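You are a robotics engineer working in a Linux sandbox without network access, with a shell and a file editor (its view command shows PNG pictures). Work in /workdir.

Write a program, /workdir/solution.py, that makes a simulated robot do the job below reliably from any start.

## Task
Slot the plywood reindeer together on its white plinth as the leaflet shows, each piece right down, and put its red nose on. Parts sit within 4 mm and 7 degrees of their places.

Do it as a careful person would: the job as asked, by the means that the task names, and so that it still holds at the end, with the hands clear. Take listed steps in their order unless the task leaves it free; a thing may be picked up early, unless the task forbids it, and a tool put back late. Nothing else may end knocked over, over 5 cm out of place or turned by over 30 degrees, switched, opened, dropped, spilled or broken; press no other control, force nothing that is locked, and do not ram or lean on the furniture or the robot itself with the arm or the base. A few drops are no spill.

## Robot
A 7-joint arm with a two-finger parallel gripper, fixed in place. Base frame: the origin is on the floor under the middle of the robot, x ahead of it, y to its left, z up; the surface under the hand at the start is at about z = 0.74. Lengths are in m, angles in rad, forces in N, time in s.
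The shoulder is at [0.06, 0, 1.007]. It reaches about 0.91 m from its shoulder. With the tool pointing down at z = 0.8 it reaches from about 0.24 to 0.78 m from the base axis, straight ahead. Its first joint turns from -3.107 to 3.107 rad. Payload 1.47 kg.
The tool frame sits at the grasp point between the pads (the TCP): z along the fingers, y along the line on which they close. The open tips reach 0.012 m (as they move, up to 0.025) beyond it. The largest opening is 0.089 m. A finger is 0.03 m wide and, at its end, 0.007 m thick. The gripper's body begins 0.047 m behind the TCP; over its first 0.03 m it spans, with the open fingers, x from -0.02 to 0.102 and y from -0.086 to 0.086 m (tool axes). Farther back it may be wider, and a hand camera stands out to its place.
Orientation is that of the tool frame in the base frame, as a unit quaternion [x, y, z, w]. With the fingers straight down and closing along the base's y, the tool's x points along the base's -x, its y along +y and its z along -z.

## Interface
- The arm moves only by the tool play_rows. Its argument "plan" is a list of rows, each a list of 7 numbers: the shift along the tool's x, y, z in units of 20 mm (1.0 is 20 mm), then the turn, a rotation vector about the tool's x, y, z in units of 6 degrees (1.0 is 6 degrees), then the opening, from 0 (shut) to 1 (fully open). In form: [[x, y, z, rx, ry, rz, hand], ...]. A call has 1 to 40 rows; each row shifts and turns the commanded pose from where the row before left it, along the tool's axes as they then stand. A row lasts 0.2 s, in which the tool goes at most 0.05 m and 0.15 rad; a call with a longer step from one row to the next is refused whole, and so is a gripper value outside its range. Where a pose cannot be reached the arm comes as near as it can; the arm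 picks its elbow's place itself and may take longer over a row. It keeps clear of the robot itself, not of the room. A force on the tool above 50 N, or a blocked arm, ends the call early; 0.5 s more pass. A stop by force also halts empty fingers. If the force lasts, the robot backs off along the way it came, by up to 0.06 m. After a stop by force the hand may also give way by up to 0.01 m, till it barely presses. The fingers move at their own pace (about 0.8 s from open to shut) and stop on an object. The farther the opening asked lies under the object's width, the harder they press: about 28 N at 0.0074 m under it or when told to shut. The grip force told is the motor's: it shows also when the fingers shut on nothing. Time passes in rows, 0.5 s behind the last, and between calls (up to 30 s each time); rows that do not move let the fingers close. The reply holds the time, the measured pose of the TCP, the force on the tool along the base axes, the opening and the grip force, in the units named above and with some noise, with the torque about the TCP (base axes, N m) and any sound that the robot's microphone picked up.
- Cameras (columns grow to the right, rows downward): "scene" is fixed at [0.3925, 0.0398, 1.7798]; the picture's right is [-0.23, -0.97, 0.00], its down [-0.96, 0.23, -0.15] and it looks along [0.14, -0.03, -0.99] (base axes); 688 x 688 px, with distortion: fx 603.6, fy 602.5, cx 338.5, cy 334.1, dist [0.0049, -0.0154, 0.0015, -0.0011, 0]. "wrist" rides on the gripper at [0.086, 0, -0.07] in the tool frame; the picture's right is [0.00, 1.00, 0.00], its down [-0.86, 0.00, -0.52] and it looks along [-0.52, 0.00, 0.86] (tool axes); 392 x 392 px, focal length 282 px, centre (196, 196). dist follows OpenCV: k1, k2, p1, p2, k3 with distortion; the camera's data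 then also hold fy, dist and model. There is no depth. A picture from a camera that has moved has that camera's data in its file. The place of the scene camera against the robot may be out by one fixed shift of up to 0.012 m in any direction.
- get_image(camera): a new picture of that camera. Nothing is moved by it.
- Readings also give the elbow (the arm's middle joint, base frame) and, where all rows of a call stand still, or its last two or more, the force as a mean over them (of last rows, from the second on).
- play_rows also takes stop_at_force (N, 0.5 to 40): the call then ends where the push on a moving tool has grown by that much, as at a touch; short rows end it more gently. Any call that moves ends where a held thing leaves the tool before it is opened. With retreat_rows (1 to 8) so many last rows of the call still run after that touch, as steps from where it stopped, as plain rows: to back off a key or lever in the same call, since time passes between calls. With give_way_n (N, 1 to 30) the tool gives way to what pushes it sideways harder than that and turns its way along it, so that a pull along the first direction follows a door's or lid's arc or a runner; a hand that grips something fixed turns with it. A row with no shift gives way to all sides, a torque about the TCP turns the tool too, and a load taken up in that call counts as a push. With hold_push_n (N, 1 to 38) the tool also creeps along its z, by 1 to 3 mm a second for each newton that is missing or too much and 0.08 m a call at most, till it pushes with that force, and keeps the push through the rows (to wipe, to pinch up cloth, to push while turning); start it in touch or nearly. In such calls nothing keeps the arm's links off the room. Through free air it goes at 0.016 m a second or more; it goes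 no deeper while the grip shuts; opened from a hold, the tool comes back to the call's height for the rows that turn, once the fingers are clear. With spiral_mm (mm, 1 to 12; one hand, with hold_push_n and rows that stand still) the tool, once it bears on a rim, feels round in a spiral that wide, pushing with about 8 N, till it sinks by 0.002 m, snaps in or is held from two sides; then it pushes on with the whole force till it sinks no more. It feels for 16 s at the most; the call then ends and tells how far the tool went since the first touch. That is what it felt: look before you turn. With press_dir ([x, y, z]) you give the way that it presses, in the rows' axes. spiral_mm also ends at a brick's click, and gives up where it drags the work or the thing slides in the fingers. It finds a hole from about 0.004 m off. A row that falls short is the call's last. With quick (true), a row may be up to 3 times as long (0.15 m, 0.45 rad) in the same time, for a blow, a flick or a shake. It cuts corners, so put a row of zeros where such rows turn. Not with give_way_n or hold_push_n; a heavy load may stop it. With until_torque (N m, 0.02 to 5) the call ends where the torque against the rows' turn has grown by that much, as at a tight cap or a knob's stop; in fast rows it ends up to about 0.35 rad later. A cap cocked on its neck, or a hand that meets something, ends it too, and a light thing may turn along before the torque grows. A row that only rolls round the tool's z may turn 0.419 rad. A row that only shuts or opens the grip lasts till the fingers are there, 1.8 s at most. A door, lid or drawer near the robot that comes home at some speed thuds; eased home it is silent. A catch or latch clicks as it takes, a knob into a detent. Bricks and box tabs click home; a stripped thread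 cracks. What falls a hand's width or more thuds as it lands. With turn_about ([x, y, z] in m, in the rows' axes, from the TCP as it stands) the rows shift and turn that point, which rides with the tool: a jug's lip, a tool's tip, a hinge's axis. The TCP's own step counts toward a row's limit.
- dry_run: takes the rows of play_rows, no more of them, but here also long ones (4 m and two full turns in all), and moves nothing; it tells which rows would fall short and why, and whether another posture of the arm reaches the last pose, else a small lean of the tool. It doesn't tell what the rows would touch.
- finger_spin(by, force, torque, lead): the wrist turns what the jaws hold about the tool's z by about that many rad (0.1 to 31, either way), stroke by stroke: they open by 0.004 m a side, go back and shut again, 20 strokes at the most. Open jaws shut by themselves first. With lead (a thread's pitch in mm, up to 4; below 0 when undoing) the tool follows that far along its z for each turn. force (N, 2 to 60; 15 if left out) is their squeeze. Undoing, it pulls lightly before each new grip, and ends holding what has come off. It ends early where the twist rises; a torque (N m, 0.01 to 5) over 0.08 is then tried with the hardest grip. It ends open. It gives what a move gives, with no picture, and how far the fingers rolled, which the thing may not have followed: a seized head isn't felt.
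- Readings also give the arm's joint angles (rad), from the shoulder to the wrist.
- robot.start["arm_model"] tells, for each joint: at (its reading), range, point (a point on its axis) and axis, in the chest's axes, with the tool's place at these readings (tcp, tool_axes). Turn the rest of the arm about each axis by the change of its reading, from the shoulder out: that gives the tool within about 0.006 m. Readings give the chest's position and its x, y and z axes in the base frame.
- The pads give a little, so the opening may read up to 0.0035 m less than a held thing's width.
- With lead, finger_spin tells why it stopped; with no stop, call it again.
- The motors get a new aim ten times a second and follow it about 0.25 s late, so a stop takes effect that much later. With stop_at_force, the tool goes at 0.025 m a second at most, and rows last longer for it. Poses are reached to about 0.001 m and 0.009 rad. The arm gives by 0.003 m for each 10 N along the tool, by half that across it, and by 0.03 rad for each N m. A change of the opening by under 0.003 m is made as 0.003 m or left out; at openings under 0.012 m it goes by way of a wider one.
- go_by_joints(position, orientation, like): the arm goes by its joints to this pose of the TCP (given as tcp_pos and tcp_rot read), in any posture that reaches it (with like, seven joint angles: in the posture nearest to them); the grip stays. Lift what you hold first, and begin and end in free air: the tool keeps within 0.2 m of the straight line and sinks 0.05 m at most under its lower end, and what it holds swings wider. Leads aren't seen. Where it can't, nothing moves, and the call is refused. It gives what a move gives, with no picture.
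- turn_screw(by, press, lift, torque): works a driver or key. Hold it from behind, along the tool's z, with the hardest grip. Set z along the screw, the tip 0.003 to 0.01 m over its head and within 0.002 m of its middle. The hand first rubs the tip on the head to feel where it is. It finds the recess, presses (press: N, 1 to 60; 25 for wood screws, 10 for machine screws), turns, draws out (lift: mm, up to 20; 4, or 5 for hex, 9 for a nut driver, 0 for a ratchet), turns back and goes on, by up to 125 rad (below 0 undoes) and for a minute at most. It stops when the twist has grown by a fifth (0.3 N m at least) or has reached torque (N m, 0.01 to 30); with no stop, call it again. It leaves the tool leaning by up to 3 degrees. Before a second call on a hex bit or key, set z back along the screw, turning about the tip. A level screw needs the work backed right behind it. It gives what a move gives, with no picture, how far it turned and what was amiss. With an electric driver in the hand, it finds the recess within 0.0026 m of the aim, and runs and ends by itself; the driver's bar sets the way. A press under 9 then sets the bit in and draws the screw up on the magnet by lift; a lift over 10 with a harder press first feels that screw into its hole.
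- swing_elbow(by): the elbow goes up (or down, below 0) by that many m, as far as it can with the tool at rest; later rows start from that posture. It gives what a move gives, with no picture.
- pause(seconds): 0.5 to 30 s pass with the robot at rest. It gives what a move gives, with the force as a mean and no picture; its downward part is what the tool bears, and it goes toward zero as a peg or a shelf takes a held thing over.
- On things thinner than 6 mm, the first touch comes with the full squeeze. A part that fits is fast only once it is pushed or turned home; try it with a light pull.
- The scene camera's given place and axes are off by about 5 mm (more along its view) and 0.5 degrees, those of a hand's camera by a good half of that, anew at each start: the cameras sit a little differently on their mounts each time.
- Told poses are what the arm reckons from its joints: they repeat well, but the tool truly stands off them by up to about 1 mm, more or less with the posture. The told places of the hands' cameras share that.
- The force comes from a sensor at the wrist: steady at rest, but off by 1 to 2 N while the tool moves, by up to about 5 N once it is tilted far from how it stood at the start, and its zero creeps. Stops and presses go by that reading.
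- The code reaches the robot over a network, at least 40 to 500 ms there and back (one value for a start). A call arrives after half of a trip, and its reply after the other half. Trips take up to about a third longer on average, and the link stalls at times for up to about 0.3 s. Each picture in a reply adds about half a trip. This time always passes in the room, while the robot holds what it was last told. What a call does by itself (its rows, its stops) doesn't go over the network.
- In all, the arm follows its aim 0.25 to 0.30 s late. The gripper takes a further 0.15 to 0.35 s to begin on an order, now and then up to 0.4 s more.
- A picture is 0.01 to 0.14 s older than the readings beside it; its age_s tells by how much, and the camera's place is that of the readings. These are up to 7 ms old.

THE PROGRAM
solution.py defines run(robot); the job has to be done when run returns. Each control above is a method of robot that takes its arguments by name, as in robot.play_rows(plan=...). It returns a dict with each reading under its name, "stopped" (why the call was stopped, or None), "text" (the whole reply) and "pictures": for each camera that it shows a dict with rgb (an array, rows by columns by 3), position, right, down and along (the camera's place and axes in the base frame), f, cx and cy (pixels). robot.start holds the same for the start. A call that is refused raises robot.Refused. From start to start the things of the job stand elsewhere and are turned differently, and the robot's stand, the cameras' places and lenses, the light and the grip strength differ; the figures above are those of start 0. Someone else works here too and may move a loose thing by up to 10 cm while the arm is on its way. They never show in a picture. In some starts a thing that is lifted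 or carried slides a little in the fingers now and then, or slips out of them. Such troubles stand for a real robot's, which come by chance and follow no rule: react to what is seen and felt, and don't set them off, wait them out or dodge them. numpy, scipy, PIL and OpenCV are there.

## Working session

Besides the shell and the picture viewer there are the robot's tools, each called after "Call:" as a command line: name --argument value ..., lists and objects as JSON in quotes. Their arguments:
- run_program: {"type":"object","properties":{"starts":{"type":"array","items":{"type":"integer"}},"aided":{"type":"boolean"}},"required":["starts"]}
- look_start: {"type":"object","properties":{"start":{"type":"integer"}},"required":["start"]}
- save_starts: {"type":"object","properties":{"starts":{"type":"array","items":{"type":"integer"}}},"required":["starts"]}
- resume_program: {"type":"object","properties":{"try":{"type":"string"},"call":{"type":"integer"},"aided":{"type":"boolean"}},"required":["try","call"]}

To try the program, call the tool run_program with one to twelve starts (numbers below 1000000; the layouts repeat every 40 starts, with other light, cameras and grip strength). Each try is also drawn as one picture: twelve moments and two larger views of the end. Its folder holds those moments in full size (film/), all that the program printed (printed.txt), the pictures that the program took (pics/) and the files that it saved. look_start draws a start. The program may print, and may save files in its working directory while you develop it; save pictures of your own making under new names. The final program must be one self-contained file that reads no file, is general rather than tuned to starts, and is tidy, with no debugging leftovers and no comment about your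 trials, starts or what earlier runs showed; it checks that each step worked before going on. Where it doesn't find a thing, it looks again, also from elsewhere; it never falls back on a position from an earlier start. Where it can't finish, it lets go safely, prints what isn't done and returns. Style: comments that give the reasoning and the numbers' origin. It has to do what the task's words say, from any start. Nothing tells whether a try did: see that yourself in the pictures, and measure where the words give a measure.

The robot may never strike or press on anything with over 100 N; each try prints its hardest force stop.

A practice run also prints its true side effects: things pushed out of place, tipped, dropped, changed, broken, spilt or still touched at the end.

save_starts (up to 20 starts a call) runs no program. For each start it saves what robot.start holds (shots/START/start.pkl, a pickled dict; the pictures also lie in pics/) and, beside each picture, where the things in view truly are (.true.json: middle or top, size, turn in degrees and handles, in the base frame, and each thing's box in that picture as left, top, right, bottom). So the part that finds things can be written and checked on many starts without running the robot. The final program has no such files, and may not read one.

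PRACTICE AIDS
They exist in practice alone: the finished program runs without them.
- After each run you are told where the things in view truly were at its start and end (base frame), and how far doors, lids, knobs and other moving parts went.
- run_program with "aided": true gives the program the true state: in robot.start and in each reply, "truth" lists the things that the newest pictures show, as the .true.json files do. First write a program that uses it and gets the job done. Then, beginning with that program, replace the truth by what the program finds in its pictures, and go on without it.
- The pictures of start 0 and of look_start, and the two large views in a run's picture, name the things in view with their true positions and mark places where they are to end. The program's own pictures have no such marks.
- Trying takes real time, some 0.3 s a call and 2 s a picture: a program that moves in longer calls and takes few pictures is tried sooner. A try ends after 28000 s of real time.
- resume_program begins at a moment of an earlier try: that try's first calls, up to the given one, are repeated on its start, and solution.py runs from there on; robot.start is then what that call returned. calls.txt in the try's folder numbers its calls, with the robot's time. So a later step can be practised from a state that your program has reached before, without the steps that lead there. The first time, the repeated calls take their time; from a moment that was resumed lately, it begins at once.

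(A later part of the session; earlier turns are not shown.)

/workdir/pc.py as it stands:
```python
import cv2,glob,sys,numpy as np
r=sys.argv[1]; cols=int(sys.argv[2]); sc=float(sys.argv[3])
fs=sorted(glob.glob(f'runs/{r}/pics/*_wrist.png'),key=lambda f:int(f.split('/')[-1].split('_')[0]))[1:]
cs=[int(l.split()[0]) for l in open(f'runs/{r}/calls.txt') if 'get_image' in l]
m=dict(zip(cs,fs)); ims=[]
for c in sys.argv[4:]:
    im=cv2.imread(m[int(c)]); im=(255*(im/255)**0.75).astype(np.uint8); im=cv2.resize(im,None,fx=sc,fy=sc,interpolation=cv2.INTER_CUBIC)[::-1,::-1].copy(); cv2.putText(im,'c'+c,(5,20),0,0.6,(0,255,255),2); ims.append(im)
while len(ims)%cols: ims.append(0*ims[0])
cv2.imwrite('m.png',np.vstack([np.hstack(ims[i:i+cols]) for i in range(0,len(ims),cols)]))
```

View /workdir/m.png

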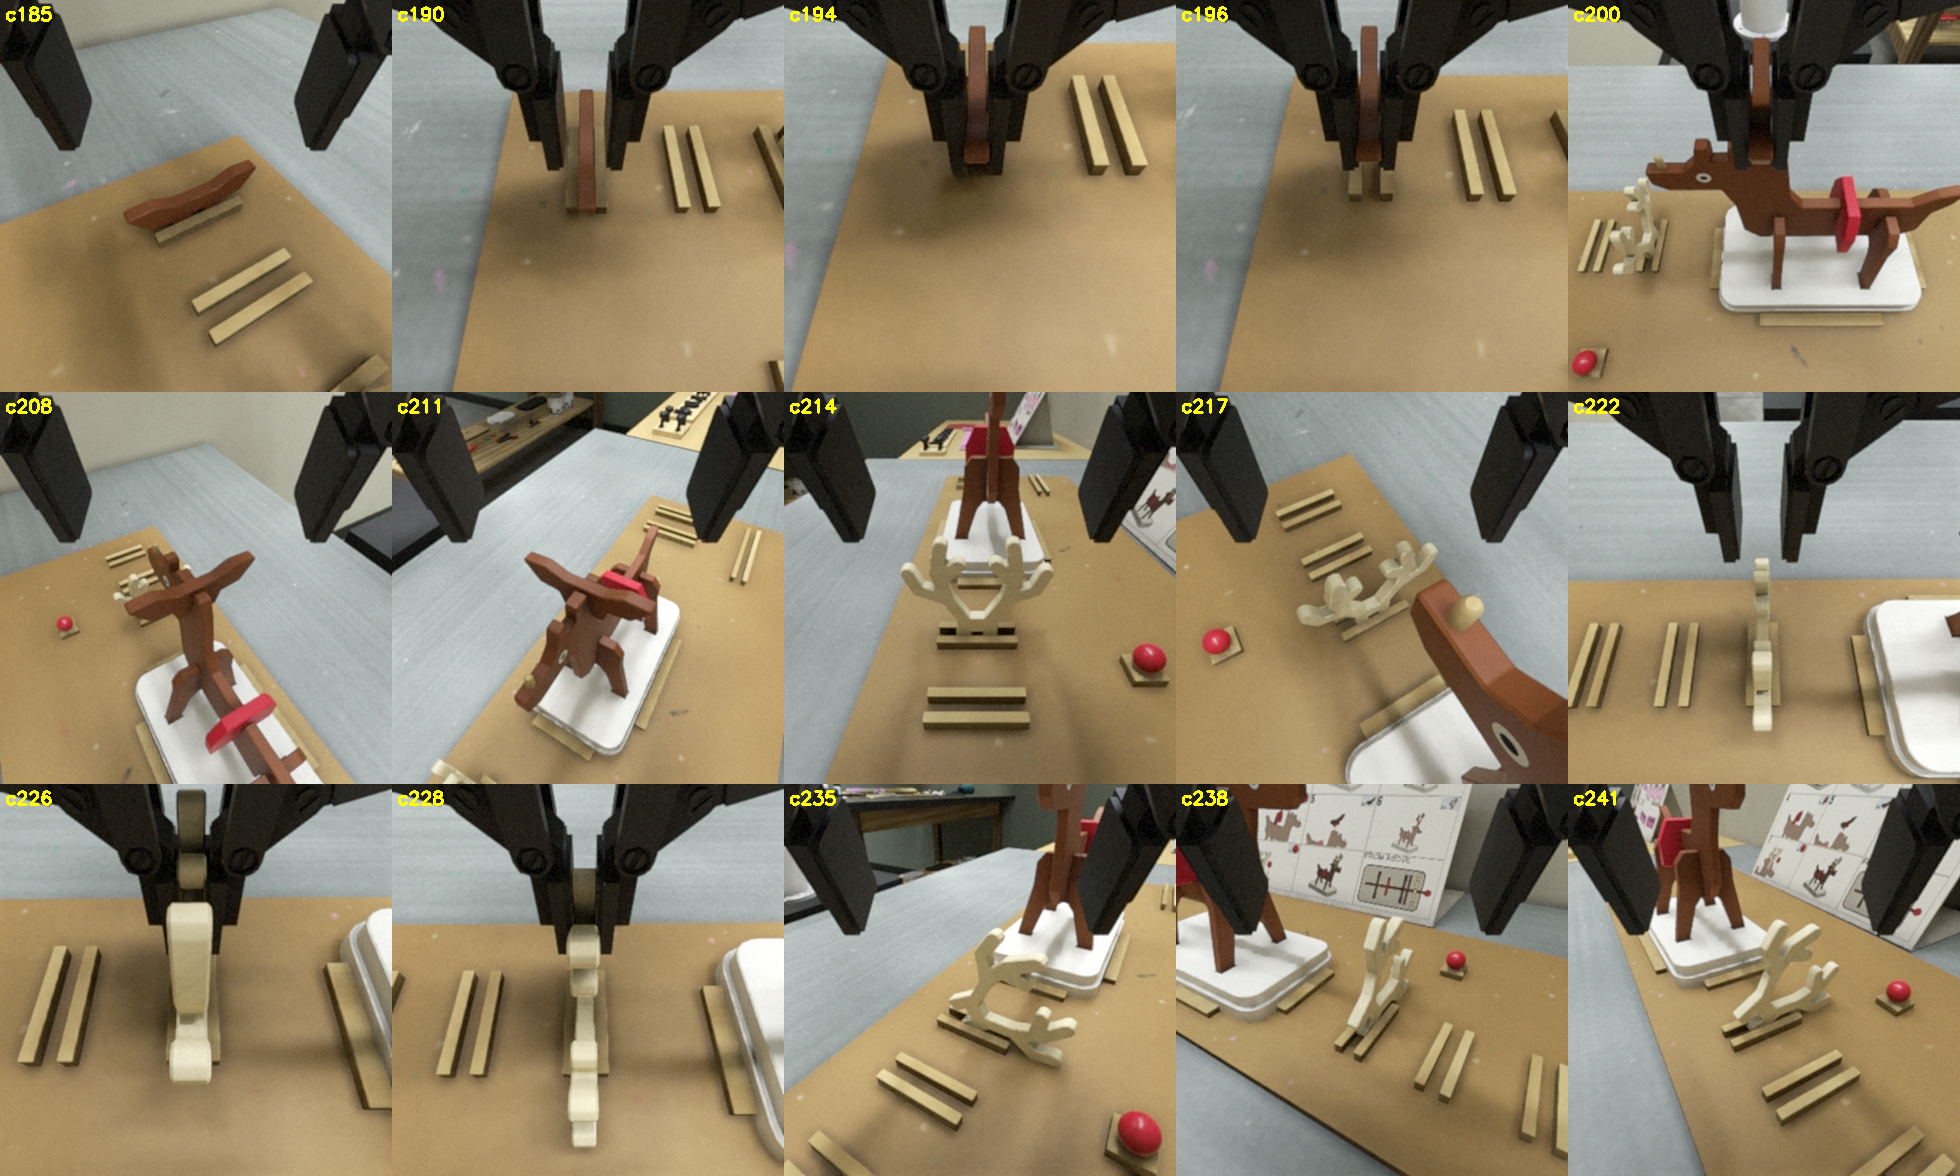

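```bash
cd /workdir && ls && cat last.py && python3 last.py 047_start202 047_start210 047_start236 047_start213 047_start224 047_start233
```

```text
agr.py
all_.py
asm4.py
axis.pkl
axis2.pkl
br.sh
bundle.py
dev.py
diag.py
e1.py
e10.py
e11.py
e12.py
e13.py
e14.py
e15.py
e16.py
e17.py
e18.py
e19.py
e2.py
e3.py
e4.py
e5.py
e6.py
e7.py
e8.py
e9.py
ed.py
eq_after.txt
eq_before.txt
ex1.py
ex2.py
ex3.py
ex4.py
ex5.py
ex6.py
ex7.py
ex_asm.py
fake.py
harness.py
last.py
lg.sh
lib.py
lint.py
m.png
m1.png
mk.py
mont.py
ns.py
o1.txt
o2.txt
pc.py
pics
refine.py
refined.pkl
runs
shots
show.py
slides.py
solution.py
solution_final1.py
solution_final2.py
src
src_bak1
src_bak2
src_bak3
src_bak4
src_bak5
src_bak6
src_bak7
src_bak8
src_old
start0
t1.py
t10.py
t11.py
t12.py
t13.py
t14.py
t15.py
t16.py
t17.py
t18.py
t19.py
t2.py
t20.py
t21.py
t22.py
t23.py
t24.py
t25.py
t26.py
t27.py
t28.py
t29.py
t2b.py
t3.py
t30.py
t31.py
t32.py
t33.py
t34.py
t34a.out
t34b.out
t35.py
t36.py
t37.py
t38.py
t39.py
t4.py
t40.py
t41.py
t42.py
t43.py
t44.py
t45.py
t46.py
t47.py
t48.py
t49.py
t5.py
t50.py
t51.py
t52.py
t53.py
t54.py
t55.out
t55.py
t55_043_start26.pkl
t55_043_start32.pkl
t55_keep.pkl
t56.py
t57.py
t6.py
t7.py
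t8.py
t9.py
tab.py
teq.py
tr.py
v.py
vis0.py
import cv2,glob,sys,numpy as np
rows=[]
for r in sys.argv[1:]:
    fs=sorted(glob.glob(f'runs/{r}/pics/*_wrist.png'),key=lambda f:int(f.split('/')[-1].split('_')[0]))[-3:]
    ims=[cv2.imread(f) for f in fs]
    cv2.putText(ims[0],r,(5,20),0,0.6,(0,255,255),2)
    rows.append(np.vstack(ims))
cv2.imwrite('m.png',np.hstack(rows))
```

```bash
cd /workdir && ls -d */ | head -30; d=$(find . -type d -name '047_start205'); echo $d; cat $d/printed.txt; sed -n 220,320p $d/calls.txt
```

```text
pics/
runs/
shots/
src/
src_bak1/
src_bak2/
src_bak3/
src_bak4/
src_bak5/
src_bak6/
src_bak7/
src_bak8/
src_old/
start0/
./runs/047_start205
Setback: cannot find the antlers
Setback: cannot find the antlers
Setback: cannot find the antlers
Setback: cannot find the antlers
Setback: cannot find the antlers
Setback: cannot find the antlers
Setback: cannot find the antlers
Setback: cannot find the antlers
Not done. Not in place: antlers, nose
220 455.1 s dry_run
221 458.4 s play_rows
222 458.7 s get_image
223 460.3 s play_rows
224 465.4 s play_rows
225 467.0 s play_rows
226 467.3 s get_image
227 469.7 s play_rows
228 470.0 s get_image
229 471.6 s play_rows
230 473.1 s play_rows
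231 475.5 s play_rows
232 476.1 s dry_run
233 479.8 s play_rows
234 481.6 s play_rows
235 481.9 s get_image
236 482.3 s dry_run
237 487.2 s play_rows
238 487.5 s get_image
239 490.4 s dry_run
240 493.2 s play_rows
241 493.5 s get_image
242 493.9 s dry_run
243 498.8 s play_rows
244 499.1 s get_image
245 499.6 s dry_run
246 505.9 s play_rows
247 506.2 s get_image
248 506.7 s dry_run
249 512.9 s play_rows
250 513.2 s get_image
251 518.4 s dry_run
252 524.0 s play_rows
253 524.3 s get_image
254 524.8 s dry_run
255 530.8 s play_rows
256 531.1 s get_image
257 531.6 s dry_run
258 535.2 s play_rows
259 535.5 s get_image
260 536.0 s dry_run
261 543.9 s play_rows
262 544.2 s get_image
263 545.3 s dry_run
264 547.3 s play_rows
265 547.6 s dry_run
266 550.5 s play_rows
267 550.9 s get_image
268 552.5 s play_rows
269 556.7 s play_rows
270 558.3 s play_rows
271 558.6 s get_image
272 561.0 s play_rows
273 561.3 s get_image
274 562.3 s dry_run
275 571.1 s play_rows
276 573.1 s play_rows
277 575.8 s play_rows
278 576.1 s get_image
279 578.4 s play_rows
280 582.1 s play_rows
281 583.5 s play_rows
282 586.0 s play_rows
283 586.5 s dry_run
284 592.8 s play_rows
285 594.6 s play_rows
286 594.9 s get_image
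287 595.3 s dry_run
288 602.2 s play_rows
289 602.5 s get_image
290 606.0 s dry_run
291 607.8 s play_rows
292 608.1 s get_image
293 608.6 s dry_run
294 613.8 s play_rows
295 614.1 s get_image
296 614.6 s dry_run
297 619.2 s play_rows
298 619.5 s get_image
299 620.0 s dry_run
300 628.8 s play_rows
301 630.8 s play_rows
302 631.1 s get_image
303 638.3 s play_rows
304 641.2 s go_by_joints
305 642.5 s pause
306 643.6 s play_rows
307 646.6 s go_by_joints
308 647.9 s pause
309 648.2 s get_image
310 651.0 s go_by_joints
311 652.3 s pause
312 652.5 s get_image
313 655.2 s go_by_joints
314 656.5 s pause
315 656.8 s get_image
316 659.5 s go_by_joints
317 660.9 s pause
318 661.2 s get_image
319 663.9 s go_by_joints
320 665.1 s pause
```

View /workdir/m.png

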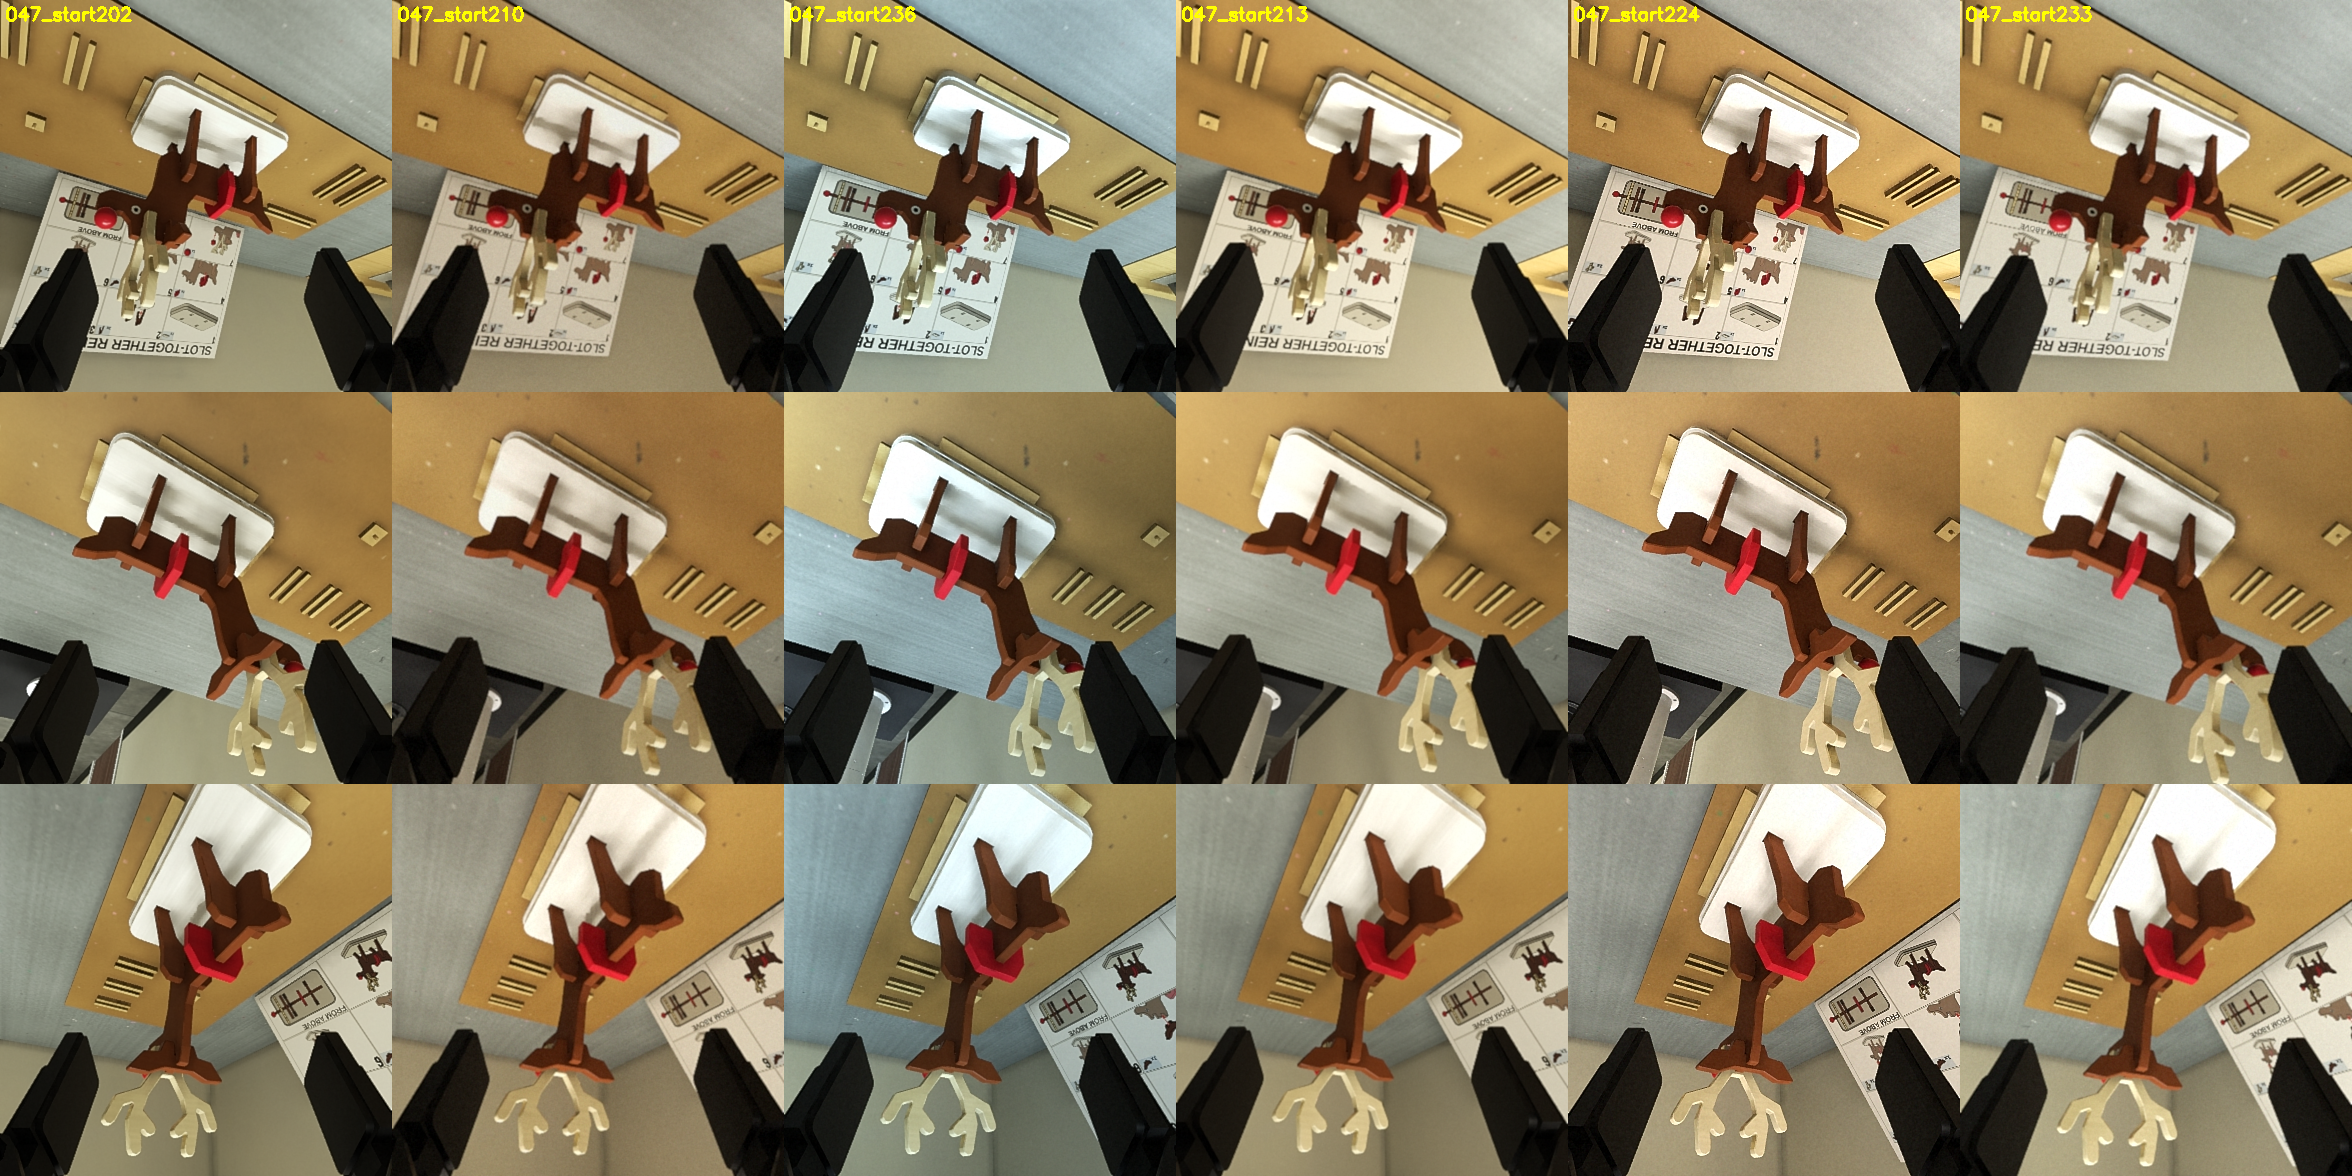

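```bash
cd /workdir && python3 pc.py 047_start205 5 1 244 247 250 253 256 259 262 267 271 273 278 286 289 292 295 298 302
```

```text
(no output)
```

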